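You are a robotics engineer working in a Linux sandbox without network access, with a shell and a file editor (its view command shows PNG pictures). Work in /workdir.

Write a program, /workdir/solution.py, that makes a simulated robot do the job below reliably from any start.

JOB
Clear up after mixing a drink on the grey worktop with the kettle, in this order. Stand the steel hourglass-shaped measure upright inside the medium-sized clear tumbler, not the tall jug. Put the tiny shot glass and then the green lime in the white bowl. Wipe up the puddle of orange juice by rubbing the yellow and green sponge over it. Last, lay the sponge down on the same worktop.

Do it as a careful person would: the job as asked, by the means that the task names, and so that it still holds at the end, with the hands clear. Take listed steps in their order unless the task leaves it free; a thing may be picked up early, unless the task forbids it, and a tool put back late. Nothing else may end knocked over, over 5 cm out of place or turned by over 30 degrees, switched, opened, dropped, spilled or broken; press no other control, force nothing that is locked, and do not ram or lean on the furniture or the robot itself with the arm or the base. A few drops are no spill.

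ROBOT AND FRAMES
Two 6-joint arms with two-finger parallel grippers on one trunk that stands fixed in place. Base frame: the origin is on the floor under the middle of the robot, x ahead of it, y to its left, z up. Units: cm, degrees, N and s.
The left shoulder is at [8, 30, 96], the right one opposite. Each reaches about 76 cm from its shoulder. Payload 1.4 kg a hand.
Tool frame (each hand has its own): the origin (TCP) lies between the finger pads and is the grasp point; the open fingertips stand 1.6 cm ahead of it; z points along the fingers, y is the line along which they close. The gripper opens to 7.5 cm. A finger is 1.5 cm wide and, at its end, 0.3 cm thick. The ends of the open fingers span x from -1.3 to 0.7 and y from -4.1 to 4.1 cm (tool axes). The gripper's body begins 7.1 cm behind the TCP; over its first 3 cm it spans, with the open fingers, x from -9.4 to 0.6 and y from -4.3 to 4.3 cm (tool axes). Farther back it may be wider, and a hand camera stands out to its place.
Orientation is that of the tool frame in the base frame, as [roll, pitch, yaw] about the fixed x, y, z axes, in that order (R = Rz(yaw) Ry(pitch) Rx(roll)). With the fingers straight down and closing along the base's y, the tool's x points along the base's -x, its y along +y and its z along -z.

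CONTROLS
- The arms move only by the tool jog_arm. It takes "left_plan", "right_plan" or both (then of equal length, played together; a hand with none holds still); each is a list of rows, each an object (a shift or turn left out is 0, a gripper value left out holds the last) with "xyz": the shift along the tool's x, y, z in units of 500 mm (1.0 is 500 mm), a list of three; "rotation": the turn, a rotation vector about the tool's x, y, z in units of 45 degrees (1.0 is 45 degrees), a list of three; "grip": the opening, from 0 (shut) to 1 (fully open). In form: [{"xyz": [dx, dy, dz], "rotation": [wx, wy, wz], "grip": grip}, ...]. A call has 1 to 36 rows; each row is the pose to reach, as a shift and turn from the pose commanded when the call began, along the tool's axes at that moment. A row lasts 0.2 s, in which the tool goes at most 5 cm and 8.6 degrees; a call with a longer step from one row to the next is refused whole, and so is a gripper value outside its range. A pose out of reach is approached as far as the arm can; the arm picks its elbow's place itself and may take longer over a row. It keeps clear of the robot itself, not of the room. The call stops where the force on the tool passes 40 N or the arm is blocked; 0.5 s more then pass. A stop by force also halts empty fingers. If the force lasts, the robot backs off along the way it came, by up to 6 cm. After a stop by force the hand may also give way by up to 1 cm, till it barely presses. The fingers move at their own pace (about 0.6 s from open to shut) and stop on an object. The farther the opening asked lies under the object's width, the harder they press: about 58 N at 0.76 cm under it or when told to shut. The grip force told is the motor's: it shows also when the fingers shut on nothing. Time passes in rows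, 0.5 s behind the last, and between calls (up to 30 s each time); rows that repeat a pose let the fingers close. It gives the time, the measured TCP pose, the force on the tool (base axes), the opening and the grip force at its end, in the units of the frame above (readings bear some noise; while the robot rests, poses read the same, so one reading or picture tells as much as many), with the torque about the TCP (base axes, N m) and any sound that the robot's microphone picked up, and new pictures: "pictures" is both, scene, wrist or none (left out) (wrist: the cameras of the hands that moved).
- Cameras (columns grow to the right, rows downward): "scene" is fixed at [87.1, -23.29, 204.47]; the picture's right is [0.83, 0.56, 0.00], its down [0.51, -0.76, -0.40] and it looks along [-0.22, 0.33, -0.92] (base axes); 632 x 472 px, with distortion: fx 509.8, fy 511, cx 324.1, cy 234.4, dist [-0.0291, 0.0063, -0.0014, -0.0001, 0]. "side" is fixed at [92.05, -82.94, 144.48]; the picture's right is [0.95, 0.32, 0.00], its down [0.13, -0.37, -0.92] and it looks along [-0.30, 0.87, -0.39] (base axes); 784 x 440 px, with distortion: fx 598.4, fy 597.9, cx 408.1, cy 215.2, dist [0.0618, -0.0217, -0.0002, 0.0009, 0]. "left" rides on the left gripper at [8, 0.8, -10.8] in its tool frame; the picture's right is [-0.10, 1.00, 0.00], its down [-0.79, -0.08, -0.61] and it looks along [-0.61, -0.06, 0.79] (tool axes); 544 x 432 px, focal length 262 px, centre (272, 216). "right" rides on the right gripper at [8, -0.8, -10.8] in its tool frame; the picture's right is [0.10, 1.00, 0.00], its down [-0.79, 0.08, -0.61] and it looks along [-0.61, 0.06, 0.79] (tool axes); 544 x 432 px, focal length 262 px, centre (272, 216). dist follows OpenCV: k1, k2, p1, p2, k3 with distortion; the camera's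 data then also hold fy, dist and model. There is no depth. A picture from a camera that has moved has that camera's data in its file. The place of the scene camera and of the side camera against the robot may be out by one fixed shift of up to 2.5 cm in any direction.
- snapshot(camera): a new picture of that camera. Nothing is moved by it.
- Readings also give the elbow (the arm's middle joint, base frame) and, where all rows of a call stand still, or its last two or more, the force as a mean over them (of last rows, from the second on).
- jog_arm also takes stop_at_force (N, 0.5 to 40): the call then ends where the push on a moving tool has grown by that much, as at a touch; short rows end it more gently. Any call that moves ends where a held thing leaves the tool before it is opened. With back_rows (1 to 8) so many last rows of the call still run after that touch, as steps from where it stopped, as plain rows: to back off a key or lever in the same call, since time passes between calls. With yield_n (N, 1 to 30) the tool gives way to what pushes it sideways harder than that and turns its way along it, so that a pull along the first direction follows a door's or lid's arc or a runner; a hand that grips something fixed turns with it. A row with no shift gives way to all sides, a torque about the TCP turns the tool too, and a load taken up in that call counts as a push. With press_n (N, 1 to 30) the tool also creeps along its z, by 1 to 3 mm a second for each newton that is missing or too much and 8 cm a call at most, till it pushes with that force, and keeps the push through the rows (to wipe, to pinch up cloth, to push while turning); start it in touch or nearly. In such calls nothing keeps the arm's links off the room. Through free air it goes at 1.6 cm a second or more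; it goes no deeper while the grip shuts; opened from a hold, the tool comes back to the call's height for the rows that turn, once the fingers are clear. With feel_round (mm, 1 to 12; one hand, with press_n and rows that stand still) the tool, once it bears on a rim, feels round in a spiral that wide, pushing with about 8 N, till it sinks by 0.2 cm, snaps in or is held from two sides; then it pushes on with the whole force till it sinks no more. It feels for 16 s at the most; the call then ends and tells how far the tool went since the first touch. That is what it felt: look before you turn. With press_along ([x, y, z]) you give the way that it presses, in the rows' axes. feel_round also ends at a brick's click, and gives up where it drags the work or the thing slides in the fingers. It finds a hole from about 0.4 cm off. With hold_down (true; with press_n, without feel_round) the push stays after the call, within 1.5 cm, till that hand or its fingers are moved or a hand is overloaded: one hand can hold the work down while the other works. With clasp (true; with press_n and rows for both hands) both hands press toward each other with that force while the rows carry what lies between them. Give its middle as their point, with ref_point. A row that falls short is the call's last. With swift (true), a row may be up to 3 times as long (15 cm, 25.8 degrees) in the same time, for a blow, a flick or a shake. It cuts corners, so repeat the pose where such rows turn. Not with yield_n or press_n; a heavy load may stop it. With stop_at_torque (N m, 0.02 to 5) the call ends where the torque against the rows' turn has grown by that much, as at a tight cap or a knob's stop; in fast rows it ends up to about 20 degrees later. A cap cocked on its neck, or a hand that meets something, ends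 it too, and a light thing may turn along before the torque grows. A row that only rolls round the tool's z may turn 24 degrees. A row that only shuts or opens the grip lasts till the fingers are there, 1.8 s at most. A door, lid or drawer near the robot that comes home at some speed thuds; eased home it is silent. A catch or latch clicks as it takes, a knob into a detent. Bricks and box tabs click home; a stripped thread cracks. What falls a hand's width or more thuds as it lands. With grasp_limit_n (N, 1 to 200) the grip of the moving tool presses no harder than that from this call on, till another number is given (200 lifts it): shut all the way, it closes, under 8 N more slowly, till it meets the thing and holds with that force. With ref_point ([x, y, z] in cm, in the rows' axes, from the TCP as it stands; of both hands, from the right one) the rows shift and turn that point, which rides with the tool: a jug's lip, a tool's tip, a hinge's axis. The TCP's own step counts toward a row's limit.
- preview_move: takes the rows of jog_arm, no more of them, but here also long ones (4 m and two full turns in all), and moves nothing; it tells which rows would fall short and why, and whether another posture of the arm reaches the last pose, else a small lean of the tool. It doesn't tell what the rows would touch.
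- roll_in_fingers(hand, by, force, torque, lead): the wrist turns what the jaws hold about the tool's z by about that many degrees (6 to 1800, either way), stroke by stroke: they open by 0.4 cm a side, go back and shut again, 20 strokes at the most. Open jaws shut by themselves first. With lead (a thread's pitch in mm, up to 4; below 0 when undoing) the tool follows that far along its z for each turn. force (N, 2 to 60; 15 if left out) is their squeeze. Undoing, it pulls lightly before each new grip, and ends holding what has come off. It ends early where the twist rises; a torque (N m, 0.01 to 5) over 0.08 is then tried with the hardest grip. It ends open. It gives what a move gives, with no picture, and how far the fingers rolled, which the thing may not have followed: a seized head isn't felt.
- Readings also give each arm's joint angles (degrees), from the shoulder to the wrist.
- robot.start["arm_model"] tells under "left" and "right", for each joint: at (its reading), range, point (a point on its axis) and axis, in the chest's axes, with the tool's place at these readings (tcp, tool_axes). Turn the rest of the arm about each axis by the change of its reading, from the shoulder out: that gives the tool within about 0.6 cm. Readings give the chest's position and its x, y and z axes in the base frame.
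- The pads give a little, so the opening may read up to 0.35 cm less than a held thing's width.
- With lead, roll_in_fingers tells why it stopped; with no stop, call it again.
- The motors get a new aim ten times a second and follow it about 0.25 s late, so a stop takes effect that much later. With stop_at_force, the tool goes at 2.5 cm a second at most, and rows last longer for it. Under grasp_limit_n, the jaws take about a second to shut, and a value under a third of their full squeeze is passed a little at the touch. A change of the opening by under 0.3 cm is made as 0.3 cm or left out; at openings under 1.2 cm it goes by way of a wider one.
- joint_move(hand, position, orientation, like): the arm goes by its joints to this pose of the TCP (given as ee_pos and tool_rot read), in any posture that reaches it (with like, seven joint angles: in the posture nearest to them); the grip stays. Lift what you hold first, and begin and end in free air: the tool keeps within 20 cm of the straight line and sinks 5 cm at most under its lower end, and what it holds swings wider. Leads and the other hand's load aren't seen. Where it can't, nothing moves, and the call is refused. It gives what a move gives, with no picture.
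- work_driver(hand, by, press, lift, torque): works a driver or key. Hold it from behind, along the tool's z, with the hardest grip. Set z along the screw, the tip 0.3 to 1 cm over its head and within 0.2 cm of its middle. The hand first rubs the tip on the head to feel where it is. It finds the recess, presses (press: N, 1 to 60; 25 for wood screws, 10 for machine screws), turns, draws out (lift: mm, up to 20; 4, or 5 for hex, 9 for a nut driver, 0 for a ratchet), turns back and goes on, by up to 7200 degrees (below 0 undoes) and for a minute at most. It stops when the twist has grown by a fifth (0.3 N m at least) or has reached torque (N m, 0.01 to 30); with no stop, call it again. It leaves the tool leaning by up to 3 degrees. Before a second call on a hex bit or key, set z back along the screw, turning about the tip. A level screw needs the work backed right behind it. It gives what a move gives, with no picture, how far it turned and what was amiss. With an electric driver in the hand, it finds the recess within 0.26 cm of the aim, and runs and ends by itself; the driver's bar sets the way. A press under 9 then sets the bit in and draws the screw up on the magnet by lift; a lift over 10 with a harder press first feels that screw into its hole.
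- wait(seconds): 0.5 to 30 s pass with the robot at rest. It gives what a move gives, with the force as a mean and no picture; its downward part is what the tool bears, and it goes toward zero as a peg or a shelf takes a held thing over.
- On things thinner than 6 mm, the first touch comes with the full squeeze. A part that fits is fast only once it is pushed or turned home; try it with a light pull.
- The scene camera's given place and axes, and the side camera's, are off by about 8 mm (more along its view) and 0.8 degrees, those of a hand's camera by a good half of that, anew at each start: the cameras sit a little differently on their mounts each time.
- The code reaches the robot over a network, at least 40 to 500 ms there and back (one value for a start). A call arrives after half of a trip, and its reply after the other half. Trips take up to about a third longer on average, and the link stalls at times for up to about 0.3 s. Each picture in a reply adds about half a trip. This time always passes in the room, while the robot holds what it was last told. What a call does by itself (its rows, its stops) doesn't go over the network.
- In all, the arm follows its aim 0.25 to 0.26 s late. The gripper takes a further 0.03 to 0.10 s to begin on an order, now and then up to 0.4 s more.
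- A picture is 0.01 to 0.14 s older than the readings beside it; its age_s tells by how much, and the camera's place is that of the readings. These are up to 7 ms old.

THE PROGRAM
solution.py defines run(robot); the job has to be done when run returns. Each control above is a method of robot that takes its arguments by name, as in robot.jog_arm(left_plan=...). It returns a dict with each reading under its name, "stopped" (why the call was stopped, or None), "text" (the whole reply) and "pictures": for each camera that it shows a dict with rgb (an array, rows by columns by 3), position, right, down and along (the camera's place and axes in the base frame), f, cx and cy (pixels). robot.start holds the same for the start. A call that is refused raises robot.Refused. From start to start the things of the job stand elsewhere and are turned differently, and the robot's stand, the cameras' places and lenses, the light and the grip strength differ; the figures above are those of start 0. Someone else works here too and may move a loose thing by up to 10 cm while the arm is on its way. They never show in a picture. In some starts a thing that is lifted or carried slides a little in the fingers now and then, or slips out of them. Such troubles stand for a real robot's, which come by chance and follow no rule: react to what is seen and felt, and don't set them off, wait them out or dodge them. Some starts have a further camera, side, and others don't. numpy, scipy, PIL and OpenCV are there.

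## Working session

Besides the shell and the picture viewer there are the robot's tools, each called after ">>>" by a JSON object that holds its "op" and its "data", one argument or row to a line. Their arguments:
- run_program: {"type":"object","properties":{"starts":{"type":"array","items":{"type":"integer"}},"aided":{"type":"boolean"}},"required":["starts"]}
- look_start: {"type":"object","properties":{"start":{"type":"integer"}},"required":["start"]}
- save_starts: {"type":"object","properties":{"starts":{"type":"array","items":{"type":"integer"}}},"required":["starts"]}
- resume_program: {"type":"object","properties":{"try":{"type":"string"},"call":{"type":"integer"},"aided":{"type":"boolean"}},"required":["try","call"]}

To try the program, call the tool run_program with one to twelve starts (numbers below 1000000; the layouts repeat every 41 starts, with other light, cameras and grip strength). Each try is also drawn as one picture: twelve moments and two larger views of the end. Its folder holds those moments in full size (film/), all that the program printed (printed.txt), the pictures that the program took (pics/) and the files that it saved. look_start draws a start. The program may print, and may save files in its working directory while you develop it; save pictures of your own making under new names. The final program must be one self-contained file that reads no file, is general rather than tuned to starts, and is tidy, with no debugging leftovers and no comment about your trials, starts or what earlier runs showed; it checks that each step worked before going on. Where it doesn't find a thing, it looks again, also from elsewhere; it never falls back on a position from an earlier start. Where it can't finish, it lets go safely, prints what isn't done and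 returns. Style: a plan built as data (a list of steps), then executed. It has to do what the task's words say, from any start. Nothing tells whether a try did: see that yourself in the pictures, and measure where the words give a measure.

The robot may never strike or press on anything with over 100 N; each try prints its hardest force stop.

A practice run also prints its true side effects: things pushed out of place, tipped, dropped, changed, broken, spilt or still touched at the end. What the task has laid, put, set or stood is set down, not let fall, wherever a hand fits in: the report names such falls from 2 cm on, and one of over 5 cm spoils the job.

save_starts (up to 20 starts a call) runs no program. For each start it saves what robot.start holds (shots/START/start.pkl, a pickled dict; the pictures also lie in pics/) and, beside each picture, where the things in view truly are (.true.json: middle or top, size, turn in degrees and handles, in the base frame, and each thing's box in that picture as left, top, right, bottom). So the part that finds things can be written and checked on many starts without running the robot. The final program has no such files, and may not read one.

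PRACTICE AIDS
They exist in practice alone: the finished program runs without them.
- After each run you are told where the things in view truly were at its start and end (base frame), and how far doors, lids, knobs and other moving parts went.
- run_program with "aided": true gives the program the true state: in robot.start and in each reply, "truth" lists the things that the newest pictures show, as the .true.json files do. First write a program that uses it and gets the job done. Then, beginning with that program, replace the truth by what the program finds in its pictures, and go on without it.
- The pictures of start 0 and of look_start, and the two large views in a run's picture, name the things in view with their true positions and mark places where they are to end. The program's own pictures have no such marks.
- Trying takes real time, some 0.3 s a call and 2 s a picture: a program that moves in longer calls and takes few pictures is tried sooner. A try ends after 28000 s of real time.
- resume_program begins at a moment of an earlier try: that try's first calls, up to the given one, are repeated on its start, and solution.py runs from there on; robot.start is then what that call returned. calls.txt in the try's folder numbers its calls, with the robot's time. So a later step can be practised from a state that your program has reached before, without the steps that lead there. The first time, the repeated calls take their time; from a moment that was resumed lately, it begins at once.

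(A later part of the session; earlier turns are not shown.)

```bash
cd /workdir && cat src/d_world.py src/e_eyes.py
```

```text
# -------------------------------------------------------------------------------- what the robot knows

class Cover:
    """Which body is nearest to the camera at each pixel."""

    def __init__(self, view, lens, bodies, bowl=None):
        self.view, self.lens, self.bowl = view, lens, bowl
        self.names = list(bodies)
        self.owner = np.full(view.size[::-1], -1, np.int16)
        self.depth = np.full(view.size[::-1], np.inf, np.float32)
        hulls = [(np.linalg.norm(hull.mean(0) - lens.place), k, hull)
                 for k, name in enumerate(self.names) for hull in bodies[name] if lens.depth(hull).max() > 1]
        for depth, k, hull in sorted(hulls, key=lambda entry: -entry[0]):
            polygon = cv2.convexHull(np.round(lens.project(hull)).astype(np.int32))
            for image, value in ((self.owner, k), (self.depth, float(depth))):
                cv2.fillConvexPoly(image, polygon, value)
                cv2.polylines(image, [polygon], True, value, 5)

    def sees(self, points, name=None, bulk=0.0):
        """Which points lie in the picture with no other body in front of them."""
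        pixels = self.lens.project(points)
        x, y = np.moveaxis(np.clip(np.round(pixels), 0, self.view.size - 1).astype(int), -1, 0)
        clear = self.depth[y, x] > np.linalg.norm(points - self.lens.place, axis=-1) + bulk
        if name in self.names:
            clear |= self.owner[y, x] == self.names.index(name)
        if self.bowl and name != "bowl":
            rim, (height, width) = self.bowl.foot, HOLLOWS["bowl"][-1]
            sight = self.lens.place - points
            crossing = points + sight * np.maximum(rim[2] + height - points[..., 2:], 0) / np.maximum(sight[..., 2:], 0.1)
            inside = (clear | (self.owner[y, x] == self.names.index("bowl"))) & (apart(crossing, rim) < width - 0.3)
            clear = np.where(apart(points, rim) < width, inside, clear)
        return clear & self.view.shows(pixels) & (self.lens.depth(points) > 3)


class World:
    """A Kalman filter over the things' poses and the errors of the cameras and joint readings."""

    SPREADS = {                              # shifts and turns that are expected before anything is seen
        "scene": [1.6] * 3 + [0.6] * 3,      # of the overhead camera
        "joints": [0.45, 0.45, 0.45, 3.8, 2.6, 2.6, 0.5, 0.5, 0.5],     # of the six joints, then of the tool
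        "mount": [0.45] * 3 + [0.3] * 3,     # of a hand camera
        "play": [0.15] * 3 + [0.35] * 3,     # of a hand, new with each picture
    }
    SEEN = {"puddle": 0.45, "lime": 0.45, "sponge": 0.4, "bowl": 0.35, "worktop": 0.35, "fingers": 0.3,
            "measure": 0.3, "tumbler": 0.3, "shot glass": 0.3}
    CLEAR = ("tumbler", "shot glass")

    def __init__(self, start):
        self.kinematics = {hand: Kinematics(start, hand) for hand in HANDS}
        self.state, self.spread, self.slots = np.zeros(0), np.zeros((0, 0)), {}
        self.things = {}
        self.holders = {}                    # the hands that carry things; these are kept in the tool frame
        self.renew("scene", self.SPREADS["scene"])
        for hand in HANDS:
            for part in ("joints", "mount", "play"):
                self.renew((hand, part), self.SPREADS[part])

    def renew(self, key, spreads):
        """Forget what is known of these entries of the state, or add them."""
        if key not in self.slots:
            self.slots[key] = len(self.state) + np.arange(len(spreads))
            self.state = np.pad(self.state, (0, len(spreads)))
            self.spread = np.pad(self.spread, (0, len(spreads)))
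        slot = self.slots[key]
        self.state[slot] = self.spread[slot] = self.spread[:, slot] = 0
        self.loosen(key, spreads)

    def loosen(self, key, spreads):
        self.spread[self.slots[key], self.slots[key]] += np.square(spreads)

    def put(self, thing, doubt, holder=None):
        self.forget(thing.name)
        self.things[thing.name] = thing
        if holder:
            self.holders[thing.name] = holder
        self.renew(thing.name, doubt * self.freedom(thing.name))

    def forget(self, name):
        self.things.pop(name, None)
        self.holders.pop(name, None)

    def freedom(self, name):
        """The shifts and turns that a thing can make, for each centimetre of doubt."""
        if name in self.holders:
            return np.array([1, 0.05, 1, 0, 10, 0])
        raised = name == "lime" and self.things[name].foot[2] > TOP + 0.5
        return np.array([1, 1, 0.4 * raised, 0, 0, {"lime": 10, "sponge": 5, "worktop": 0.3}.get(name, 0)])

    def thing(self, name, state=None):
        if name not in self.things:
            raise Trouble(f"the {name} is not to be seen")
        change, thing = (self.state if state is None else state)[self.slots[name]], self.things[name]
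        rotation = turn(change[3:])
        foot = rotation @ thing.foot if name in self.holders else thing.foot
        return Thing(name, foot + change[:3], rotation @ thing.axes, thing.border)

    def standing(self):
        return [self.thing(name) for name in self.things if name not in self.holders]

    def load(self, hand):
        return next((self.thing(name) for name, holder in self.holders.items() if holder == hand), None)

    def errors(self, hand, state=None):
        """The errors of an arm's joint readings, and the shift that keeps its tool near where it is read."""
        arm, errors = self.kinematics[hand], (self.state if state is None else state)[self.slots[hand, "joints"]]
        return errors[:6], errors[6:] + arm.tcp - arm.forward(arm.at + errors[:6])[0]

    def pose_at(self, hand, joints, state=None):
        """Where the tool truly is when the joints read so."""
        arm, play = self.kinematics[hand], (self.state if state is None else state)[self.slots[hand, "play"]]
        errors, shift = self.errors(hand, state)
        place, axes = arm.forward(joints + errors + arm.nudges(tuple(joints)) @ shift)
        return place + play[:3], turn(play[3:]) @ axes

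    def true_pose(self, hand, reply, state=None):
        return self.pose_at(hand, self.kinematics[hand].inverse(*tool_pose(reply, hand))[0], state)

    def read_joints(self, hand, place, axes):
        """How the joints read when the tool truly is there."""
        arm, (errors, shift) = self.kinematics[hand], self.errors(hand)
        target, axes = place - shift, turn(-self.state[self.slots[hand, "play"]][3:]) @ axes
        joints = arm.inverse(target, axes)[0] - errors
        for _ in range(4):
            target = target + 0.8 * np.clip(place - self.pose_at(hand, joints)[0], -0.7, 0.7)
            closer, reach = arm.inverse(target, axes)
            if reach < 0.3:
                break
            joints = closer - errors
        return joints

    def lens(self, view, state=None, in_hand=False):
        """A picture's camera in the base frame, or a hand camera in its tool's frame."""
        state = self.state if state is None else state
        if view.camera == "scene":
            error = state[self.slots["scene"]]
            return view.lens.at(view.lens.place + error[:3], turn(error[3:]) @ view.lens.axes)
        read_place, read_axes = tool_pose(view.reply, view.camera)
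        error = state[self.slots[view.camera, "mount"]]
        place = read_axes.T @ (view.lens.place - read_place) + error[:3]
        axes = turn(error[3:]) @ read_axes.T @ view.lens.axes
        if in_hand:
            return view.lens.at(place, axes)
        tool_place, tool_axes = self.true_pose(view.camera, view.reply, state)
        return view.lens.at(tool_place + tool_axes @ place, tool_axes @ axes)

    def cover(self, view, without=()):
        bodies = {thing.name: thing.hulls() for thing in self.standing() if thing.name not in self.CLEAR + without}
        for hand, arm in self.kinematics.items():
            place, axes = self.true_pose(hand, view.reply)
            bodies[hand] = [place + hull @ axes.T for hull in hand_hulls(view.reply[hand + "_finger_gap"])]
            if self.load(hand):
                bodies[hand] += [place + hull @ axes.T for hull in self.load(hand).hulls()]
            if view.camera != hand:
                joints = np.vstack([arm.skeleton(arm.inverse(place, axes)[0]), place + axes @ [-4.4, 0, -9]])
                ball = unit(grid([-1, 0, 1], [-1, 0, 1], [-1, 0, 1]))
                bodies[hand] += [np.vstack([a + 4.5 * ball, b + 4.5 * ball]) for a, b in zip(joints, joints[1:])]
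                bodies[hand] += [place + (ball * r + [x, y, z]) @ axes.T for x, y, z, r in hand_balls(GAP)[-4:]]
        return Cover(view, self.lens(view), bodies, self.thing("bowl") if "bowl" in bodies else None)

    def track(self, view, name, cover=None, doubt=0.0, spotted=False):
        """Search a picture for a thing's outline near where it is expected, and learn from it.

        With `doubt` the thing may have been moved about that far; a thing that has been `spotted`
        in this very picture is not searched for. Returns how well the outline was seen, or None
        if it is out of sight.
        """
        hand, in_hand = view.camera, name == "fingers" or name in self.holders
        keys = ["scene"] if hand == "scene" else [(hand, "mount")] + [(hand, "joints"), (hand, "play")] * (not in_hand)
        slots = np.concatenate([self.slots[key] for key in keys + [name] if key in self.slots])
        lens = self.lens(view, in_hand=in_hand)
        edges = finger_outline(view.reply[hand + "_finger_gap"]) if name == "fingers" else self.thing(name).outline(lens.place)
        points = np.vstack([edge[1] for edge in edges])
        if name == "fingers":
            shown = view.shows(lens.project(points))
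        elif in_hand:
            shown = Cover(view, lens, {hand: hand_hulls(view.reply[hand + "_finger_gap"])}).sees(points, bulk=4)
        else:
            shown = cover.sees(points, name)
        if shown.sum() < max(12, (0.35 if hand == "scene" else 0.22) * len(shown)):
            return None
        kinds, normals = (v[shown] for v in outline_normals(lens, edges))
        own = points[shown] if name == "fingers" else self.thing(name).own(points[shown])

        def pixels(change):
            state = self.state.copy()
            state[slots] += change
            return self.lens(view, state, in_hand).project(own if name == "fingers" else self.thing(name, state).world(own))

        def fitted(spreads):
            spread = self.spread[np.ix_(slots, slots)] + np.diag(np.pad(spreads, (len(slots) - 6, 0)) ** 2)
            scope = np.diag(np.pad(0.2 * self.freedom(name), (len(slots) - 6, 0)) ** 2) if spotted else spread
            return OutlineFit(view, pixels, kinds, normals, spread, scope)

        fit = fitted(np.zeros(6))
        if doubt and (in_hand or shown.mean() > 0.35):
            moved = fitted(doubt * self.freedom(name))
            if moved.score > max(fit.score + (0.06 if hand == "scene" else 0.2), self.SEEN[name] + 0.12):
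                self.loosen(name, doubt * self.freedom(name))
                fit = moved
        if fit.score > self.SEEN[name]:
            gain = self.spread[:, slots] @ fit.rows.T @ np.linalg.inv(fit.total)
            self.state = self.state + gain @ fit.surprise
            self.spread = self.spread - gain @ fit.total @ gain.T
        return fit.score


def outline_normals(lens, edges):
    """Each outline point's kind of edge and its outward normal in the picture."""
    points, tangents, out = (np.vstack([edge[k] for edge in edges]) for k in (1, 2, 3))
    pixels = lens.project(points)
    normals = unit(lens.project(points + 0.02 * unit(tangents)) - pixels)[:, ::-1] * [1, -1]
    normals *= np.sign(((lens.project(points + 0.02 * unit(out)) - pixels) * normals).sum(-1, keepdims=True))
    return np.concatenate([[edge[0]] * len(edge[1]) for edge in edges]), normals


class OutlineFit:
    """Fits an outline to a picture. `pixels` gives its points for a change of some parameters."""

    def __init__(self, view, pixels, kinds, normals, spread, scope):
        self.view, self.pixels, self.kinds, self.normals, self.spread = view, pixels, kinds, normals, spread
        self.change = np.zeros(len(spread))
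        self.search(scope)
        for reach in (4.5, 3.0, 2.0)[kinds[0] not in ("green", "lime"):]:
            self.refine(reach)
        self.score = float(self.grade(self.pixels(self.change)))

    def strength(self, pixels):
        """Edge strengths at pixels of shape (..., points, 2)."""
        result = np.zeros(pixels.shape[:-1], np.float32)
        for kind in set(self.kinds):
            these = self.kinds == kind
            result[..., these] = self.view.edge(kind, pixels[..., these, :], self.normals[these])
        return result * self.view.shows(pixels, 1)

    def grade(self, pixels):
        strength = self.strength(pixels)
        return (strength / (1 + abs(strength))).mean(-1)

    def linearise(self):
        now = self.pixels(self.change)
        steps = 0.01 * np.eye(len(self.change))
        return now, np.stack([(self.pixels(self.change + step) - now) / 0.01 for step in steps], -1)

    def search(self, scope):
        """Try the outline on a grid along the three ways in which it is least certain."""
        now, slopes = self.linearise()
        values, vectors = np.linalg.eigh(scope)
        root = vectors * np.sqrt(np.maximum(values, 0))
        _, sizes, ways = np.linalg.svd(np.einsum("ni,nij->nj", self.normals, slopes) @ root, full_matrices=False)
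        sizes, ways = sizes[:3] * np.sqrt(2 / len(now)), ways[:3]
        centre, half = np.zeros(3), np.full(3, 3.5)
        while True:
            step = max(1.2, (np.prod(np.maximum(2 * half * sizes, 1.2)) / 9000) ** (1 / 3))
            counts = np.floor(half * sizes / step).astype(int)
            tries = centre + grid(*[np.arange(-n, n + 1) * step / max(size, 1e-6) for n, size in zip(counts, sizes)])
            changes = tries @ ways @ root.T
            shifts = (changes @ slopes.reshape(-1, len(root)).T).astype(np.float32)
            grades = self.grade(now.astype(np.float32) + shifts.reshape(len(tries), -1, 2))
            best = (grades - 0.006 * np.square(tries).sum(1)).argmax()
            centre, half = tries[best], 2 * step / np.maximum(sizes, 1e-6)
            if step <= 1.2:
                self.change = changes[best]
                return

    def refine(self, reach):
        """Match each point to the nearest edge along its normal, and solve for the parameters."""
        now, slopes = self.linearise()
        offsets = np.arange(-reach, reach + 0.01, 0.25)
        strength = self.strength(now + offsets[:, None, None] * self.normals)
        peaks = np.zeros_like(strength)
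        peaks[1:-1] = np.where((strength[1:-1] >= strength[:-2]) & (strength[1:-1] > strength[2:]), strength[1:-1], 0)
        peaks = peaks / (1 + abs(peaks)) * np.exp(-0.5 * (offsets[:, None] / reach) ** 2)
        found, quality = offsets[peaks.argmax(0)], peaks.max(0)
        self.rows = np.einsum("ni,nij->nj", self.normals, slopes)
        self.surprise = found + self.rows @ self.change
        shared = np.column_stack([self.normals, np.ones(len(now))]) * 0.45
        expected = self.rows @ self.spread @ self.rows.T + shared @ shared.T
        misfit = found
        for _ in range(3):
            noise = np.where(quality > 0.2, 0.35 * (1 + misfit ** 2) / np.maximum(quality, 0.2), 1e4)
            self.total = expected + np.diag(noise)
            weights = np.linalg.solve(self.total, self.surprise)
            misfit = noise * weights
        self.change = self.spread @ self.rows.T @ weights


class Eyes:
    """Turns pictures into knowledge of the world."""

    FOUND = {"bowl": 0.3, "kettle": 0.2, "mug": 0.4, "tumbler": 0.3, "shot glass": 0.5, "measure": 0.55}
    ORDER = ("puddle", "lime", "sponge", "bowl", "kettle", "mug", "tumbler", "shot glass", "measure")
    HOMES = {"measure": "tumbler", "shot glass": "bowl", "lime": "bowl"}

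    def __init__(self, world):
        self.world = world

    def open(self, reply, camera):
        """A picture, balanced against the worktop's grey."""
        world, view = self.world, View(reply, camera)
        if camera != "scene":
            world.renew((camera, "play"), world.SPREADS["play"])
            world.loosen((camera, "joints"), 0.05)
        if "worktop" not in world.things:
            view.balance(view.lens.project(grid(np.arange(50, 80), np.arange(-25, 25), [TOP])))
            corner, yaw = find_worktop(view, view.lens)
            world.put(Thing("worktop", corner, turn(UP * yaw)), 3.0)
        cells = world.thing("worktop").world(grid(np.arange(1, 50, 1.5), np.arange(-70, -5, 1.5), [0]))
        view.balance(world.lens(view).project(cells[world.cover(view).sees(cells)]))
        return view

    def follow(self, view, watched=()):
        """Track all that a picture shows. Returns the scores of the things that should show."""
        world, scores = self.world, {}
        load = world.load(view.camera)
        if load and load.name != "sponge":                  # a squeezed sponge has lost its shape
            world.loosen(load.name, 0.1 * world.freedom(load.name))
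            for doubt in (0.7, 1.6):
                scores[load.name] = world.track(view, load.name, doubt=doubt)
                if (scores[load.name] or 0) > world.SEEN[load.name]:
                    break
        elif view.camera != "scene" and not load:
            world.track(view, "fingers")
        cover = world.cover(view)
        for name in sorted(world.SEEN, key=lambda name: name in watched):
            if name in world.things and name not in world.holders:
                scores[name] = world.track(view, name, cover, doubt=1.0 * (name in watched))
        return {name: score for name, score in scores.items() if score is not None}

    def find(self, view, names, scores):
        """Search a whole picture for these things. Returns the names of those that it shows in new places.

        A known thing is put elsewhere only if its outline fits there better than by its `scores`.
        """
        world = self.world
        plan = Overhead(view, world.lens(view), world.thing("worktop"))
        sought, found = [name for name in self.ORDER if name in names], []
        for name in list(sought):
            thing = self.spot(plan, name, tuple(sought))
            if thing and name in world.things:
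                trial = copy.deepcopy(world)
                trial.put(thing, 3.0)
                score = trial.track(view, name, trial.cover(view, tuple(sought)), spotted=True) or 0
                if apart(thing.foot, world.thing(name).foot) < 1.2 or score < max(scores.get(name, 0), world.SEEN[name]) + 0.08:
                    thing = None
            if thing:
                world.put(thing, 3.0)
                found.append(name)
            sought.remove(name)
        cover = world.cover(view)
        for name in found:
            if name in world.SEEN:
                world.track(view, name, cover, spotted=True)
        return found

    def juice(self, view, cells):
        """Which of these points on the worktop a picture shows, and which of them it shows wet."""
        seen = self.world.cover(view).sees(cells)
        return seen, seen & (sample(blur(view.maps["orange"], 1.0), self.world.lens(view).project(cells)) > 0.15)

    def spot(self, plan, name, unknown):
        """The thing as the plan shows it, on the worktop or in its container, or None."""
        world = self.world
        home = world.thing(self.HOMES[name]) if self.HOMES.get(name) in world.things else None
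        if name == "puddle":
            puddle = plan.find_puddle()
            return puddle and Thing(name, puddle[0], np.eye(3), puddle[1])
        if name in ("lime", "sponge"):
            blob = plan.find_blob(name)
            if blob and home and within(blob[0], home):
                blob = plan.find_blob(name, HOLLOWS[home.name][0][0] + 0.4)
            return blob and Thing(name, blob[0], turn(UP * blob[1]))
        contents = tuple(thing for thing, container in self.HOMES.items() if container == name)
        cover, rims = world.cover(plan.view, unknown + contents), plan.cells + UP * PROFILES[name][-1][0]
        free = cover.sees(rims, bulk=50)
        for thing in world.standing():
            if thing.name in PROFILES and thing.name not in unknown + contents:
                free &= apart(plan.cells, thing.foot) > radius(thing.name) + radius(name) - 0.5
        options = [plan.best_ring(name, free)]
        if home:
            floor, room = HOLLOWS[home.name][0]
            inside = (apart(plan.cells, home.foot) < room - 1) & cover.sees(rims + UP * floor)
            options.append(plan.best_ring(name, inside, floor))
        foot, score = max(options, key=lambda option: option[1])
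        if score < self.FOUND[name]:
            return None
        return Thing(name, foot, turn(UP * (plan.handle_yaw(name, foot) if name in BOXES else 0.0)))


def radius(name):
    return max(r for _, r in PROFILES[name])


def apart(points, other):
    """Distance in plan."""
    return np.linalg.norm((points - other)[..., :2], axis=-1)


def within(point, container):
    return apart(point, container.foot) < HOLLOWS[container.name][-1][1] - 1
```

```bash
cd /workdir && cat src/f_planner.py src/g_arm.py; cat dev/z_debug.py
```

```text
# ---------------------------------------------------------------------------------------- planning

@dataclass(frozen=True)
class Grip:
    """How a thing is held."""
    seats: tuple                             # (height of a point on its axis, how far that is ahead of the TCP, cost)
    width: float
    force: float
    skews: tuple = ()                        # allowed angles between the hand's heading and its long axis
    sways: tuple = (0,)                      # allowed slopes of the line along which the fingers close
    give: float = 0.8                        # by how much the fingers may close beyond its width

    @property
    def opening(self):
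        return min(self.width + 2.2, GAP)

    def fits(self, gap):
        return self.width - self.give < gap < self.width + 0.9


GRIPS = {
    "measure": Grip(((7.8, 0, 0), (8.4, 0.1, 1), (8.5, 0.8, 2.5)), 4.2, 35, give=1.2),
    "shot glass": Grip(((4.5, 0, 0), (5.3, 0.1, 1.2), (5.7, 0.7, 3), (5.9, 1.5, 8)), 4.6, 35),
    "lime": Grip(((2.5, 0.2, 0), (2.7, 0.7, 1.2)), 4.75, 25, (0, -15, 15, -30, 30), (0, -12, 12), 1.2),
    "sponge": Grip(((2.4, 0, 0),), 6.2, 12, (0,), (0, -10, 10, -20, 20), 4.4),
}


@dataclass
class Goal:
    """Places where a thing may be set down."""
    feet: np.ndarray
    costs: np.ndarray
    entry: float                             # height of its foot from which it goes straight down
    tilts: tuple = (0,)                      # by how much it may be tilted as it is let go
    support: str = "worktop"
    yaws: np.ndarray = None                  # how it may be turned, if that matters
    strokes: np.ndarray = None               # shifts that it must be able to make there
    sight: np.ndarray = None                 # a line of sight that the arm should leave open


@dataclass
class Move:
    """A hand's pose at a thing; `held` is that thing in the tool frame."""
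    cost: float
    hand: str = None
    place: np.ndarray = None
    axes: np.ndarray = None
    held: Thing = None
    slant: float = 0.0                       # of the load at the start of its way down

    def way_down(self, entry):
        """Places and axes in which the load sinks from the entry height and comes upright."""
        foot, shares = self.place + self.axes @ self.held.foot, np.linspace(1, 0, 7)
        slanted = leaned(self.axes, self.slant * np.maximum(1.2 * shares - 0.2, 0))
        rise = max(entry - foot[2], 2.0) + 0.035 * self.slant
        return foot + np.outer(rise * shares, UP) - slanted @ self.held.foot, slanted


def leaned(axes, angle):
    """The tool's axes with the fingers raised by an angle."""
    return axes @ turn(np.multiply.outer(angle, [0, -1.0, 0]))


def seen_from(thing, place, axes):
    return Thing(thing.name, axes.T @ (thing.foot - place), axes.T @ thing.axes)


class Planner:
    """Chooses poses and routes by reach and clearance among the things as they stand now."""

    SPARE = 0.3                              # reach that is always kept in hand

    def __init__(self, world, without=None):
        self.arms = world.kinematics
        self.errors = {hand: world.errors(hand) for hand in HANDS}
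        self.things = {thing.name: thing for thing in world.standing() if thing.name not in ("puddle", without)}
        self.target = None                   # a wide container, to which the fingers may come closer

    def spare(self, hand, place, axes):
        return self.arms[hand].spare(place, axes, *self.errors[hand])

    def distance(self, points, ignored=()):
        middle = points.reshape(-1, 3).mean(0)
        extent = apart(points, middle).max() + 18
        return np.min([thing.distance(points) + 0.5 * (name == self.target) for name, thing in self.things.items()
                       if name == "worktop" or (name not in ignored and apart(thing.foot, middle) < extent)], axis=0)

    def balls(self, hand, place, axes, gap):
        """The middles and radii of balls that fill the hand and its arm, for arrays of poses."""
        arm, balls = self.arms[hand], hand_balls(round(gap, 1))
        bones = arm.skeleton(arm.inverse(place, axes)[0])
        links = np.einsum("kb,nbi->nki", [[0, 1, 0, 0], [0, .7, .3, 0], [0, .35, .65, 0], [0, 0, 1, 0], [0, 0, 0, 1]], bones)
        return np.concatenate([place[:, None] + apply(axes[:, None], balls[:, :3]), links], 1), np.r_[balls[:, 3], [4.5] * 5]

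    def clearance(self, hand, place, axes, gap):
        points, radii = self.balls(hand, place, axes, gap)
        return (self.distance(points) - radii).min(1)

    def hiding(self, hand, place, axes, sight):
        """A cost that grows as the arm comes near a line of sight."""
        points, radii = self.balls(hand, place, axes, GAP)
        distances = np.linalg.norm(np.cross(points - sight[0], unit(sight[1] - sight[0])), axis=-1)
        return np.maximum(14 - (distances - radii).min(1), 0)

    def load_clearance(self, place, axes, held, support=None):
        points = place[:, None] + apply(axes[:, None], np.unique(np.vstack(held.hulls()), axis=0))
        if support:
            points = points + UP * np.maximum(TOP + 2 - points[..., 2:], 0)
        return self.distance(points, (support,)).min(1)

    def costs(self, hand, place, axes, gap):
        """What speaks against each pose; infinite where it cannot be taken."""
        spare = self.spare(hand, place, axes)
        costs, able = np.full(len(place), np.inf), spare > self.SPARE
        if able.any():
            clear = self.clearance(hand, place[able], axes[able], gap)
            costs[able] = (np.interp(clear, [0, 0.4, 0.9, 1.6], [5, 1.8, 0.5, 0], np.inf)
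                           + np.interp(spare[able], [self.SPARE, 0.8, 1.5, 2.5], [4, 1.2, 0.35, 0]))
        return costs

    def awkwardness(self, hand, place, axes):
        joints = self.arms[hand].inverse(place, axes)[0]
        lean = np.degrees(np.arccos(np.clip(-axes[:, 2, 2], -1, 1)))
        return ((lean - 30) / 35) ** 2 + ((joints[:, 4] - 90) / 50) ** 2 + (joints[:, 5] / 90) ** 2

    def grasps(self, thing):
        """All ways to take a thing, the best first, each with a key for how it then sits in the hand."""
        grip = GRIPS[thing.name]
        headings = (thing.yaw + np.add.outer([0, 180], grip.skews).ravel()) if grip.skews else round_angles(40)
        leans = np.r_[-40:70:5] if grip.skews else np.r_[-40:50:5, 50:86:2.5]
        options = grid(headings, leans, grip.sways, range(len(grip.seats)))
        axes = attitude(options[:, 0], options[:, 1]) @ turn(np.outer(options[:, 2], [1, 0, 0]))
        height, ahead, risk = np.array(grip.seats)[options[:, 3].astype(int)].T
        place = thing.world(np.outer(height, UP)) - ahead[:, None] * axes[:, :, 2]
        skews = (options[:, 0] - thing.yaw + 90) % 180 - 90 if grip.skews else 0
        moves = []
        for hand in HANDS:
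            costs = np.maximum(self.costs(hand, place, axes, grip.opening),
                               self.costs(hand, *self.stand_off(hand, place, axes), grip.opening))
            costs += self.awkwardness(hand, place, axes) + (options[:, 2] / 12) ** 2 + (skews / 20) ** 2 + risk
            moves += [(Move(costs[k], hand, place[k], axes[k]), (hand, *options[k, 1:]))
                      for k in np.flatnonzero(np.isfinite(costs))]
        return sorted(moves, key=lambda move: move[0].cost)

    def grasp(self, thing, goal):
        """The best way to take a thing so that it can then be brought to the goal."""
        best, onward = Move(np.inf), {}
        for move, key in self.grasps(thing):
            if move.cost >= best.cost:
                break
            move.held = seen_from(thing, move.place, move.axes)
            if key not in onward:
                onward[key] = self.set_down(move.hand, move.held, goal, best.cost - move.cost).cost
            move.cost += onward[key]
            best = move if move.cost < best.cost else best
        return best

    def placings(self, hand, held, goal, limit):
        """The reachable poses that put a load at the goal, and their costs without regard to clearance."""
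        yaws, tilts = grid(round_angles(40) if goal.yaws is None else goal.yaws, goal.tilts).T
        axes, pivot = leaned(turn(np.outer(yaws, UP)) @ held.axes.T, tilts), held.pivot
        offsets, middle = pivot - axes @ held.world(pivot), goal.feet.mean(0)
        hopeful = self.spare(hand, middle + offsets, axes) > -np.linalg.norm(goal.feet - middle, axis=1).max() - 1
        which, way = grid(np.arange(len(goal.feet)), np.flatnonzero(hopeful)).T
        place, axes = goal.feet[which] + offsets[way], axes[way]
        costs = goal.costs[which] + (tilts[way] / (1 + max(goal.tilts))) ** 2 + self.awkwardness(hand, place, axes)
        able = costs < limit
        able[able] = self.spare(hand, place[able], axes[able]) > self.SPARE
        return place[able], axes[able], costs[able]

    def set_down(self, hand, held, goal, limit=np.inf, near=None):
        """The best way to bring what a hand holds to the goal, if possible `near` an earlier choice."""
        self.target = "bowl" if goal.support == "bowl" else None
        place, axes, costs = self.placings(hand, held, goal, limit)
        if near:
            costs += np.linalg.norm(place - near.place, axis=1) / 5 + np.linalg.norm(axes - near.axes, axis=(1, 2))
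        if goal.sight is not None:
            costs += self.hiding(hand, place + UP * (goal.entry - TOP), axes, goal.sight)
        best, gap, order = Move(limit), GRIPS[held.name].width + 0.8, np.argsort(costs)
        for first in range(0, len(order), 150):
            batch = order[first:first + 150]
            if costs[batch[0]] >= best.cost:
                break
            strains = self.costs(hand, place[batch], axes[batch], gap)
            for _, strain, k in sorted(zip(costs[batch] + strains, strains, batch))[:20]:
                if costs[k] + strain >= best.cost:
                    break
                way_out = self.stand_off(hand, place[k], axes[k], np.array([0.3, 0.6, 1]))
                strain = max(strain, self.costs(hand, *way_out, gap).max())
                if goal.strokes is not None:
                    strain = max(strain, self.stroke_costs(Move(0.0, hand, place[k], axes[k], held), goal.strokes).max())
                for slant in (0, 10, 20):
                    move = Move(costs[k] + slant / 15, hand, place[k], axes[k], held, slant)
                    if move.cost + strain < best.cost:
                        move.cost += max(strain, self.costs(hand, *move.way_down(goal.entry), gap).max())
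                        best = move if move.cost < best.cost else best
        return best if best.hand else Move(np.inf)

    def stroke_costs(self, move, strokes):
        """What speaks against sliding a load over the worktop by each of these shifts."""
        poses = move.place + strokes, np.tile(move.axes, (len(strokes), 1, 1))
        clear = self.load_clearance(*poses, move.held, "worktop")
        return (self.costs(move.hand, *poses, GRIPS[move.held.name].width - 1)
                + np.where(clear < 0.3, np.inf, np.maximum(1.5 - clear, 0) ** 2))

    def within_reach(self, hand, place, axes, most=45):
        """The poses with their fingers raised, by `most` at most, as far as is needed to reach them."""
        angles = np.arange(0, most + 1, 2.5)
        able = self.spare(hand, place[..., None, :], leaned(axes[..., None, :, :], angles)) > self.SPARE + 0.7
        return place, leaned(axes, np.where(able.any(-1), angles[able.argmax(-1)], most))

    def stand_off(self, hand, place, axes, share=1.0):
        """The pose from which the hand comes in to a grasp and to which it withdraws, or a share of the way."""
        up, back, part = 4.0 * UP, -3.0 * axes[..., :, 2], np.asarray(share)[..., None]
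        far = self.within_reach(hand, place + up + back, axes, 12.5)[1]
        raised = np.degrees(np.arcsin(-(far[..., :, 2] * axes[..., :, 0]).sum(-1)))
        return place + up * part + back * part ** 2, leaned(axes, raised * share)

    def route(self, hand, start, end, gap, held=None):
        """Poses between which the joints can go straight, from start to end, clear of everything."""
        arm, nodes = self.arms[hand], []
        if self.spare(hand, *end) < 0:
            raise Trouble("a pose is out of reach")
        for place, axes in (start, end):
            inward = unit((arm.foot - place) * [1, 1, 0])
            poses = [self.within_reach(hand, place + UP * rise + inward * back, axes)
                     for rise, back in grid([0, 3, 6, 10, 15], [0, 5, 10, 18])[1:]]
            nodes.append([(place, axes)] + [pose for pose in poses if self.spare(hand, *pose) > self.SPARE])
        joints = [np.array([arm.inverse(*pose)[0] for pose in poses]) for poses in nodes]
        ends = np.array([start[0], end[0]])

        def clear(place, axes):
            clearance = self.clearance(hand, place, axes, gap)
            return np.minimum(clearance, self.load_clearance(place, axes, held)) if held else clearance

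        at_ends = clear(ends, np.array([start[1], end[1]])) - 0.3
        if at_ends[1] < -0.6:
            raise Trouble("there is no room for the hand")

        def leg(a, b, margin):
            length = np.linalg.norm(arm.forward(a)[0] - arm.forward(b)[0]) + abs(a - b).max() / 4
            place, axes = arm.forward(np.linspace(a, b, int(length / 1.5) + 2))
            needed = np.minimum(margin, (at_ends + 0.25 * np.linalg.norm(place[:, None] - ends, axis=-1)).min(1))
            overhang = np.maximum(3 - self.things["worktop"].own(place)[:, 0], 0).mean() if held else 0
            return length * (1 + overhang) if (clear(place, axes) >= needed).all() else np.inf

        for margin in (2.5, 1.5, 0.7):
            out, home = (np.array([leg(side[0], node, margin) for node in side]) for side in joints)
            spans = np.linalg.norm(np.array([p for p, _ in nodes[0]])[:, None] - [p for p, _ in nodes[1]], axis=-1)
            least, best = out[:, None] + spans + home, (np.inf,)
            for i, j in zip(*np.unravel_index(np.argsort(least, axis=None), least.shape)):
                if not least[i, j] < best[0] - 8:
                    break
                best = min(best, (out[i] + leg(joints[0][i], joints[1][j], margin) + home[j], i, j))
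            if np.isfinite(best[0]):
                return [nodes[0][best[1]], nodes[1][best[2]], end]
        raise Trouble("no clear route")


# ------------------------------------------------------------------------------------------- moving

class Arm:
    """Drives one hand to true poses, making up for its joints' friction and sag."""

    FRICTION = np.array([0.2, 0.55, 0.5, 0.4, 0.3, 0.27])      # by how much each joint trails

    def __init__(self, job, hand):
        self.job, self.world, self.hand = job, job.world, hand
        self.kinematics = job.world.kinematics[hand]
        self.trim = np.zeros(6)
        self.start_afresh()

    def start_afresh(self):
        self.command = tool_pose(self.job.reply, self.hand)
        self.aim, self.way = self.joints, np.zeros(6)

    @property
    def joints(self):
        return self.kinematics.inverse(*tool_pose(self.job.reply, self.hand))[0]

    @property
    def pose(self):
        return self.world.true_pose(self.hand, self.job.reply)

    @property
    def gap(self):
        return self.job.reply[self.hand + "_finger_gap"]

    @property
    def gripping(self):
        return self.job.reply[self.hand + "_grasp_force"] > 2

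    @property
    def holding(self):
        load = self.world.load(self.hand)
        return bool(load) and self.gripping and self.gap > 1.2

    def jog(self, rows, **options):
        self.job.reply = self.job.robot.jog_arm(**{self.hand + "_plan": rows}, **options)
        return self.job.reply["stopped"] or ("out of reach" if "out of reach" in self.job.reply["text"] else None)

    def follow(self, poses, pace=3.5, gap=None, learn=True, **options):
        """Go through these poses at `pace` cm a row. Returns why the arm stopped short, or None."""
        commands = []
        for pose in poses:
            goal = self.world.read_joints(self.hand, *pose)
            places, axes = self.kinematics.forward(np.linspace(self.aim, goal, 9))
            shift = np.linalg.norm(np.diff(places, axis=0), axis=1).max()
            angle = np.linalg.norm(turn_of(axes[1:] @ axes[:-1].transpose(0, 2, 1)), axis=1).max()
            steps = int(8 * max(shift, angle / 1.7) / pace) + 1
            self.way = np.clip(self.way + (goal - self.aim) / 0.15, -1, 1)
            commands += list(np.linspace(self.aim, goal, steps + 1)[1:] + self.trim + self.way * self.FRICTION)
            self.aim = goal
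        commands = np.clip(commands + commands[-1:], *self.kinematics.range.T)
        commands[:, 2] = np.maximum(commands[:, 2], self.kinematics.bend + 10)
        commands = self.limited(list(zip(*self.kinematics.forward(commands))))
        for first in range(0, len(commands), 36):
            place, axes = self.command
            rows = [{"xyz": (axes.T @ (p - place) / 50).tolist(), "rotation": (turn_of(axes.T @ a) / 45).tolist()}
                    for p, a in commands[first:first + 36]]
            if gap is not None:
                rows[0]["grip"] = min(gap / GAP, 1.0)
            stopped = self.jog(rows, **options)
            if stopped:
                self.start_afresh()
                return stopped
            self.command = commands[first:first + 36][-1]
        if learn:
            self.trim = np.clip(self.trim + 0.7 * (self.aim - self.joints), -2, 2)
        return None

    def limited(self, commands):
        """The commands with steps put in wherever one is longer than a row may be."""
        result = [self.command]
        for place, axes in commands:
            last_place, last_axes = result[-1]
            rotation = turn_of(last_axes.T @ axes)
            steps = int(max(np.linalg.norm(place - last_place) / 4.8, np.linalg.norm(rotation) / 8.3)) + 1
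            result += [(last_place + (place - last_place) * k / steps, last_axes @ turn(rotation * k / steps))
                       for k in range(1, steps + 1)]
        return result[1:]

    def move(self, poses, pace=3.5, **options):
        stopped = self.follow(poses, pace, **options)
        if stopped and "blocked" in stopped:                 # friction alone can look like that, once
            nearest = np.argmin([np.linalg.norm(place - self.pose[0]) for place, _ in poses])
            stopped = self.follow(poses[nearest:], pace, **options)
        if stopped:
            raise Trouble(f"the {self.hand} arm was stopped: {stopped}")
        if self.world.load(self.hand) and not self.holding:
            raise Trouble(f"the {self.hand} hand has lost its load")

    def settle(self, pose, tolerance=0.25, pace=1.5):
        """Go to a near pose and correct what is left over."""
        for _ in range(3):
            self.move([pose], pace)
            if np.linalg.norm((self.pose[0] - pose[0]) * [1, 1, 0.7]) < tolerance:
                return

    def stand_off(self, place, axes, share=1.0):
        return Planner(self.world).stand_off(self.hand, place, axes, share)

    def withdraw(self):
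        place, axes = self.pose
        self.move([self.stand_off(place, axes, share) for share in (0.2, 0.4, 0.7, 1.0)], 1.2)

    def rise(self, height):
        """Go straight up by so much, raising the fingers where the reach demands it."""
        planner, (place, axes) = Planner(self.world), self.pose
        self.move([planner.within_reach(self.hand, place + UP * z, axes) for z in np.linspace(0, height, 6)[1:]], 1.5)

    def travel(self, pose, gap=None):
        load = self.world.load(self.hand)
        route = Planner(self.world).route(self.hand, self.pose, pose, max(self.gap, gap or 0), load)
        self.move(route, 2.5 if load else 3.5, gap=gap)

    def grip(self, gap, force=None):
        options = {"grasp_limit_n": force} if force else {}
        self.jog([{"grip": float(np.clip(gap / GAP, 0, 1))}] * 2, **options)




# ---- development harness
import os, pickle, time, traceback
_LOG = []; _LAST = {}; _N = [0]; _REC = []
def _log(*a): _LOG.append(' '.join(str(x) for x in a))
def _draw(W, v):
    im = np.ascontiguousarray(v.reply['pictures'][v.camera]['rgb'][..., ::-1]).copy()
    for n in list(W.things) + ['fingers']:
        if n in ('kettle', 'mug'): continue
        inh = n == 'fingers' or n in W.holders
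        if inh and (v.camera == 'scene' or W.holders.get(n, v.camera) != v.camera): continue
        lens = W.lens(v, in_hand=inh)
        E = finger_outline(v.reply[v.camera + '_finger_gap']) if n == 'fingers' else W.thing(n).outline(lens.place)
        P = np.vstack([e[1] for e in E])
        for p in lens.project(P[lens.depth(P) > 2])[::(2 if v.camera == 'scene' else 1)]:
            cv2.circle(im, tuple(int(x) for x in np.round(p * 8)), 5, (0, 0, 255), -1, cv2.LINE_AA, 3)
    return im
def _f(x): return '[' + ' '.join(f'{v:.1f}' for v in np.ravel(x)) + ']'
_follow, _find, _arm_follow, _run = Eyes.follow, Eyes.find, Arm.follow, run
def _shot(self, view, what):
    _N[0] += 1; os.makedirs('ov', exist_ok=True)
    cv2.imwrite(f'ov/{_N[0]:03d}_{view.camera}.jpg', _draw(self.world, view))
    W = self.world
    extra = '' if view.camera == 'scene' else ' J' + _f(W.state[W.slots[view.camera, 'joints']][3:]) + (' P' + _f(W.state[W.slots[view.camera, 'play']]) if abs(W.state[W.slots[view.camera, 'play']]).max() > .45 else '')
    if W.load(view.camera): extra += ' held ' + _f(W.load(view.camera).foot) + _f(W.load(view.camera).axes[:, 2] * 57.3)
    for n in W.things:
        if n in W.holders or n in ('kettle', 'mug'): _LAST.pop(n, None); continue
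        f = W.thing(n).foot
        if n not in _LAST or np.linalg.norm(f - _LAST[n]) > 0.5:
            if n in _LAST or 'FIND' not in what: extra += f' {n[:3]}>' + _f(f)
            _LAST[n] = f
    _log(f'  #{_N[0]} {view.camera}', what, extra)
def _follow2(self, view, *a, **k):
    s = _follow(self, view, *a, **k); _shot(self, view, ' '.join(f'{n[:3]}{v * 100:.0f}' for n, v in s.items())); return s
def _find2(self, view, names, *a, **k):
    s = _find(self, view, names, *a, **k)
    if names: _shot(self, view, f'FIND {list(names)} -> ' + ' '.join(n[:3] + _f(self.world.thing(n).foot) for n in s))
    return s
def _arm_follow2(self, poses, *a, **k):
    s = _arm_follow(self, poses, *a, **k); p, R = self.pose; r = self.job.reply
    _log(f"{len(_REC):3d} t{r['time']:.0f} {self.hand[0]} to", _f(poses[-1][0]), f'L{np.degrees(np.arccos(-R[2, 2])):.0f} err', _f((p - poses[-1][0]) * 10), 'mm', _f(turn_of(R @ poses[-1][1].T)), 'F', _f(r[self.hand + '_force']), 'gap', self.gap, s or '')
    return s
Eyes.follow, Eyes.find, Arm.follow = _follow2, _find2, _arm_follow2
def _wrap(name):
    f = getattr(Job, name)
    def g(self, *a, **k):
        _log('==', name, *[x if isinstance(x, str) else '' for x in a]); return f(self, *a, **k)
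    setattr(Job, name, g)
for _n in ('take', 'set_down', 'wipe', 'survey', 'stopover', 'recover', 'make_way', 'tour', 'give_up'):
    if hasattr(Job, _n): _wrap(_n)
_tinit = Trouble.__init__
def _tinit2(self, *a): _log('!! TROUBLE', *a); _tinit(self, *a)
Trouble.__init__ = _tinit2
_juice = Eyes.juice
def _juice2(self, view, cells, *a, **k):
    seen, wet = _juice(self, view, cells, *a, **k); _shot(self, view, f'JUICE seen {seen.mean():.2f} wet {wet.sum()}'); return seen, wet
Eyes.juice = _juice2
class _Spy:
    def __init__(s, robot): s.robot, s.start, s.Refused = robot, robot.start, robot.Refused
    def __getattr__(s, n):
        def call(**k):
            r = getattr(s.robot, n)(**k); _REC.append((n, k, r))
            plan = k.get('left_plan') or k.get('right_plan') or [{}]
            if 'xyz' not in plan[0]: _log(f'{len(_REC):3d} grip', k.get('grasp_limit_n', ''), plan[0], 'gaps', r['left_finger_gap'], r['right_finger_gap'], r['left_grasp_force'], r['right_grasp_force'], r['stopped'] or '')
            for line in r.get('text', '').split('\n'):
                if 'sound' in line.lower() or 'heard' in line.lower(): _log('   SOUND', line[:150])
            return r
        return call
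def run(robot):
    cv2.setNumThreads(1)
    try: _run(_Spy(robot))
    except Exception: _log(traceback.format_exc()); print('CRASH', traceback.format_exc()[-300:])
    finally:
        _log('cpu', time.process_time())
        open('log.txt', 'w').write('\n'.join(_LOG) + '\n')
        for _, _, r in _REC:
            for p in (r.get('pictures') or {}).values(): p['rgb'] = cv2.imencode('.png', p['rgb'])[1]
        pickle.dump((robot.start, _REC), open('rec.pkl', 'wb'))
_SNAP = []
_follow3 = Eyes.follow
def _follow4(self, view, watched=(), *a, **k):
    W = self.world
    _SNAP.append(dict(n=_N[0] + 1, time=view.reply['time'], camera=view.camera, watched=tuple(watched), state=W.state.copy(), spread=W.spread.copy(), slots=dict(W.slots),
                      things={n: dict(t.__dict__) for n, t in W.things.items()}, holders=dict(W.holders)))
    s = _follow3(self, view, watched, *a, **k); _SNAP[-1]['scores'] = s
    return s
Eyes.follow = _follow4
_run5 = run
def run(robot):
    try: _run5(robot)
    finally: pickle.dump(_SNAP, open('snap.pkl', 'wb'))
```

```bash
cd /workdir && ls runs | tail -14; grep -v "^ *[0-9]* t" runs/015_start17/log.txt | cut -c1-170 | head -120; cat runs/015_start17/printed.txt
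```

```text
014_start8
014_start9
015_start11
015_start13
015_start14
015_start17
015_start22
015_start23
015_start30
015_start46
015_start47
015_start48
015_start50
015_start57
   SOUND heard: thud
  #1 scene wor77  wor>[34.4 41.8 91.0]
  #2 scene FIND ['puddle', 'lime', 'sponge', 'bowl', 'kettle', 'mug', 'tumbler', 'shot glass', 'measure'] -> pud[43.5 -10.1 91.0] lim[42.7 0.1 91.0] spo[37.7 -29.6 91.0] 
== tour left
  #3 left pud75 lim71 spo60 bow81 mea63 tum43 sho35  J[-3.2 -0.9 2.2 -0.5 -0.1 -0.1] wor>[36.0 41.0 91.0] pud>[45.2 -10.2 91.0] lim>[44.5 0.0 91.0] spo>[39.3 -29.6 91.0] 
  #4 left pud72 wor78 lim71 spo66 bow83 mea66 tum73 sho41  J[-3.2 -1.0 1.8 -0.6 -0.0 -0.2]
== tour right
  #5 right pud73 wor59 lim70 bow75 mea57 tum53 sho49  J[-1.6 0.6 -4.8 -0.2 0.2 0.0]
  #6 right wor74 lim70 bow78 mea63 tum69 sho51  J[-1.7 0.6 -5.0 -0.2 0.2 -0.2]
== survey
  #7 scene pud74 wor80 lim74 spo75 bow79 mea69 tum90 sho78 
== take measure 
  #8 scene pud74 spo75 bow79 wor80 tum89 sho78 mea64 
  #9 left pud71 bow68 wor24 mea53 tum64 sho58  J[-3.6 -1.3 1.5 -0.4 0.0 -0.2] wor>[36.5 40.9 91.0] tum>[62.3 4.7 91.0]
  #10 left bow69 wor23 tum76 sho49 mea69  J[-3.8 -1.4 1.4 -0.4 0.1 -0.2]
 23 grip 35 {'grip': 0.0} gaps 4.07 7.49 33.1 0.1 
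  #11 left mea64 bow84 wor27 tum67 sho54  J[-3.7 -1.4 1.4 -0.4 0.0 -0.2] held [6.9 0.0 3.6][-50.8 0.0 -26.5]
== set_down  
  #12 scene pud74 lim74 spo75 bow78 wor79 sho78  bow>[58.6 -19.7 91.0]
  #13 left mea62 bow90 wor74 tum76  J[-3.5 -1.3 1.4 -0.5 0.0 -0.1] held [6.9 0.0 3.5][-51.1 0.0 -25.9]
  #14 left mea62 bow90 wor79  J[-3.5 -1.2 1.4 -0.5 0.0 -0.1] held [6.9 0.0 3.5][-51.2 0.0 -25.7]
  #15 scene pud74 lim74 spo75 bow78 wor79 sho78 
!! TROUBLE the tumbler is not where it was
== recover 
== make_way  
== survey
  #16 scene pud74 wor80 lim74 spo75 bow78 tum90 sho78 
== set_down  
  #17 scene pud74 lim74 spo75 bow78 wor79 sho78 
  #18 left mea70 bow86 wor72  J[-3.5 -1.2 1.4 -0.5 0.0 -0.1] held [6.9 0.0 3.6][-50.8 0.0 -26.5]
!! TROUBLE the tumbler is not where it was
== recover 
== make_way  
== survey
  #19 scene pud74 wor79 lim74 spo75 bow78 tum90 sho78 
== set_down  
  #20 scene pud74 lim74 spo75 bow78 wor79 sho78 
  #21 left mea69 bow87 wor71 tum89  J[-3.4 -1.0 1.5 -0.5 -0.0 -0.1] held [6.9 0.0 3.6][-50.9 0.0 -26.3]
  #22 left mea61 bow91 wor76  J[-3.4 -1.0 1.5 -0.6 -0.0 -0.1] held [6.8 0.0 3.6][-50.7 0.0 -26.7]
  #23 scene pud74 lim74 spo75 bow78 wor79 sho78 
!! TROUBLE the tumbler is not where it was
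== recover 
== make_way  
== survey
  #24 scene pud74 wor80 lim74 spo75 bow78 tum90 sho78 
== set_down  
  #25 scene pud74 lim74 spo75 bow78 wor79 sho78 
  #26 left mea68 bow91 wor73 tum88  J[-3.4 -0.9 1.5 -0.6 -0.1 -0.1] held [6.9 0.0 3.5][-50.7 0.0 -26.6]
  #27 left mea63 bow91 wor71  J[-3.4 -0.9 1.5 -0.6 -0.1 -0.1] held [6.8 0.0 3.6][-50.6 0.0 -27.0]
  #28 scene pud74 lim74 spo75 bow78 wor79 sho78 
!! TROUBLE the tumbler is not where it was
== recover 
== make_way  
== survey
  #29 scene pud74 wor79 lim74 spo75 bow78 tum90 sho78 
== set_down  
  #30 scene pud74 lim74 spo75 bow78 wor79 sho78 tum83 
  #31 left mea65 bow92  J[-3.4 -0.9 1.5 -0.6 -0.1 -0.1] held [6.8 0.0 3.7][-50.4 0.0 -27.3]
  #32 left mea66 bow92  J[-3.4 -0.9 1.4 -0.6 -0.1 -0.1] held [6.8 0.0 3.6][-50.2 0.0 -27.5]
  #33 scene pud74 lim74 spo75 bow78 wor79 sho78 tum83 
 69 grip  {'grip': 0.6666666666666666} gaps 5.05 7.49 0.1 0.0 
== survey
  #34 scene pud74 wor80 lim74 spo75 bow78 mea87 tum90 sho78  mea>[62.3 5.1 92.5]
== take shot glass 
  #35 scene lim75 spo75 bow78 wor79 mea86 tum89 sho84  sho>[51.9 -8.0 91.0]
  #36 right lim65 bow80 wor74 mea-23 tum51 sho-2  J[-1.9 0.3 -5.4 -0.3 -0.1 -0.2]
!! TROUBLE the shot glass has been moved
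== recover 
== survey
  #37 scene pud74 wor79 lim74 spo75 bow78 mea87 tum90 sho78  sho>[54.2 -6.7 91.0]
== take shot glass 
  #38 scene lim75 spo75 bow78 wor79 mea86 tum88 sho86  sho>[51.5 -7.5 91.0]
  #39 right lim67 bow82 wor68 mea-23 tum44 sho-1  J[-1.9 0.1 -5.4 -0.3 -0.1 -0.2]
!! TROUBLE the shot glass has been moved
== recover 
== survey
  #40 scene pud74 wor79 lim74 spo75 bow78 mea87 tum90 sho78  sho>[54.2 -6.7 91.0]
== take shot glass 
  #41 scene lim74 spo75 bow78 wor79 mea86 tum88 sho84  sho>[51.8 -7.6 91.0]
  #42 right lim67 bow83 wor67 mea-22 tum46 sho5  J[-1.9 0.0 -5.4 -0.3 -0.1 -0.1]
!! TROUBLE the shot glass has been moved
== recover 
== survey
  #43 scene pud74 wor79 lim74 spo75 bow78 mea87 tum90 sho78  sho>[54.2 -6.7 91.0]
== take shot glass 
  #44 scene lim75 spo75 bow78 wor79 mea86 tum87 sho85  sho>[52.0 -7.7 91.0]
  #45 right lim67 bow82 wor71 mea-24 tum46 sho3  J[-2.0 -0.0 -5.5 -0.2 -0.1 -0.1]
!! TROUBLE the shot glass has been moved
== recover 
== survey
  #46 scene pud74 wor79 lim74 spo75 bow78 mea87 tum90 sho78  sho>[54.2 -6.7 91.0]
== take shot glass 
  #47 scene lim75 spo75 bow78 wor80 mea86 tum88 sho83  sho>[51.9 -7.9 91.0]
  #48 right lim67 bow82 wor68 mea-21 tum46 sho-6  J[-1.9 -0.1 -5.5 -0.2 -0.1 -0.1]
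!! TROUBLE the shot glass has been moved
== recover 
== survey
  #49 scene pud73 wor79 lim74 spo75 bow78 mea87 tum90 sho78  sho>[54.2 -6.7 91.0]
== take shot glass 
  #50 scene lim75 spo75 bow78 wor79 mea86 tum88 sho82  sho>[51.9 -7.7 91.0]
  #51 right lim66 bow83 wor70 mea-23 tum48 sho-3  J[-1.9 -0.1 -5.5 -0.2 -0.2 -0.1]
!! TROUBLE the shot glass has been moved
== give_up
cpu 39.270215151
stand the measure in the tumbler: the tumbler is not where it was
stand the measure in the tumbler: the tumbler is not where it was
stand the measure in the tumbler: the tumbler is not where it was
stand the measure in the tumbler: the tumbler is not where it was
put the shot glass in the bowl: the shot glass has been moved
put the shot glass in the bowl: the shot glass has been moved
put the shot glass in the bowl: the shot glass has been moved
put the shot glass in the bowl: the shot glass has been moved
put the shot glass in the bowl: the shot glass has been moved
put the shot glass in the bowl: the shot glass has been moved
Not done: put the shot glass in the bowl; put the lime in the bowl; wipe up the puddle; lay the sponge on the worktop
```

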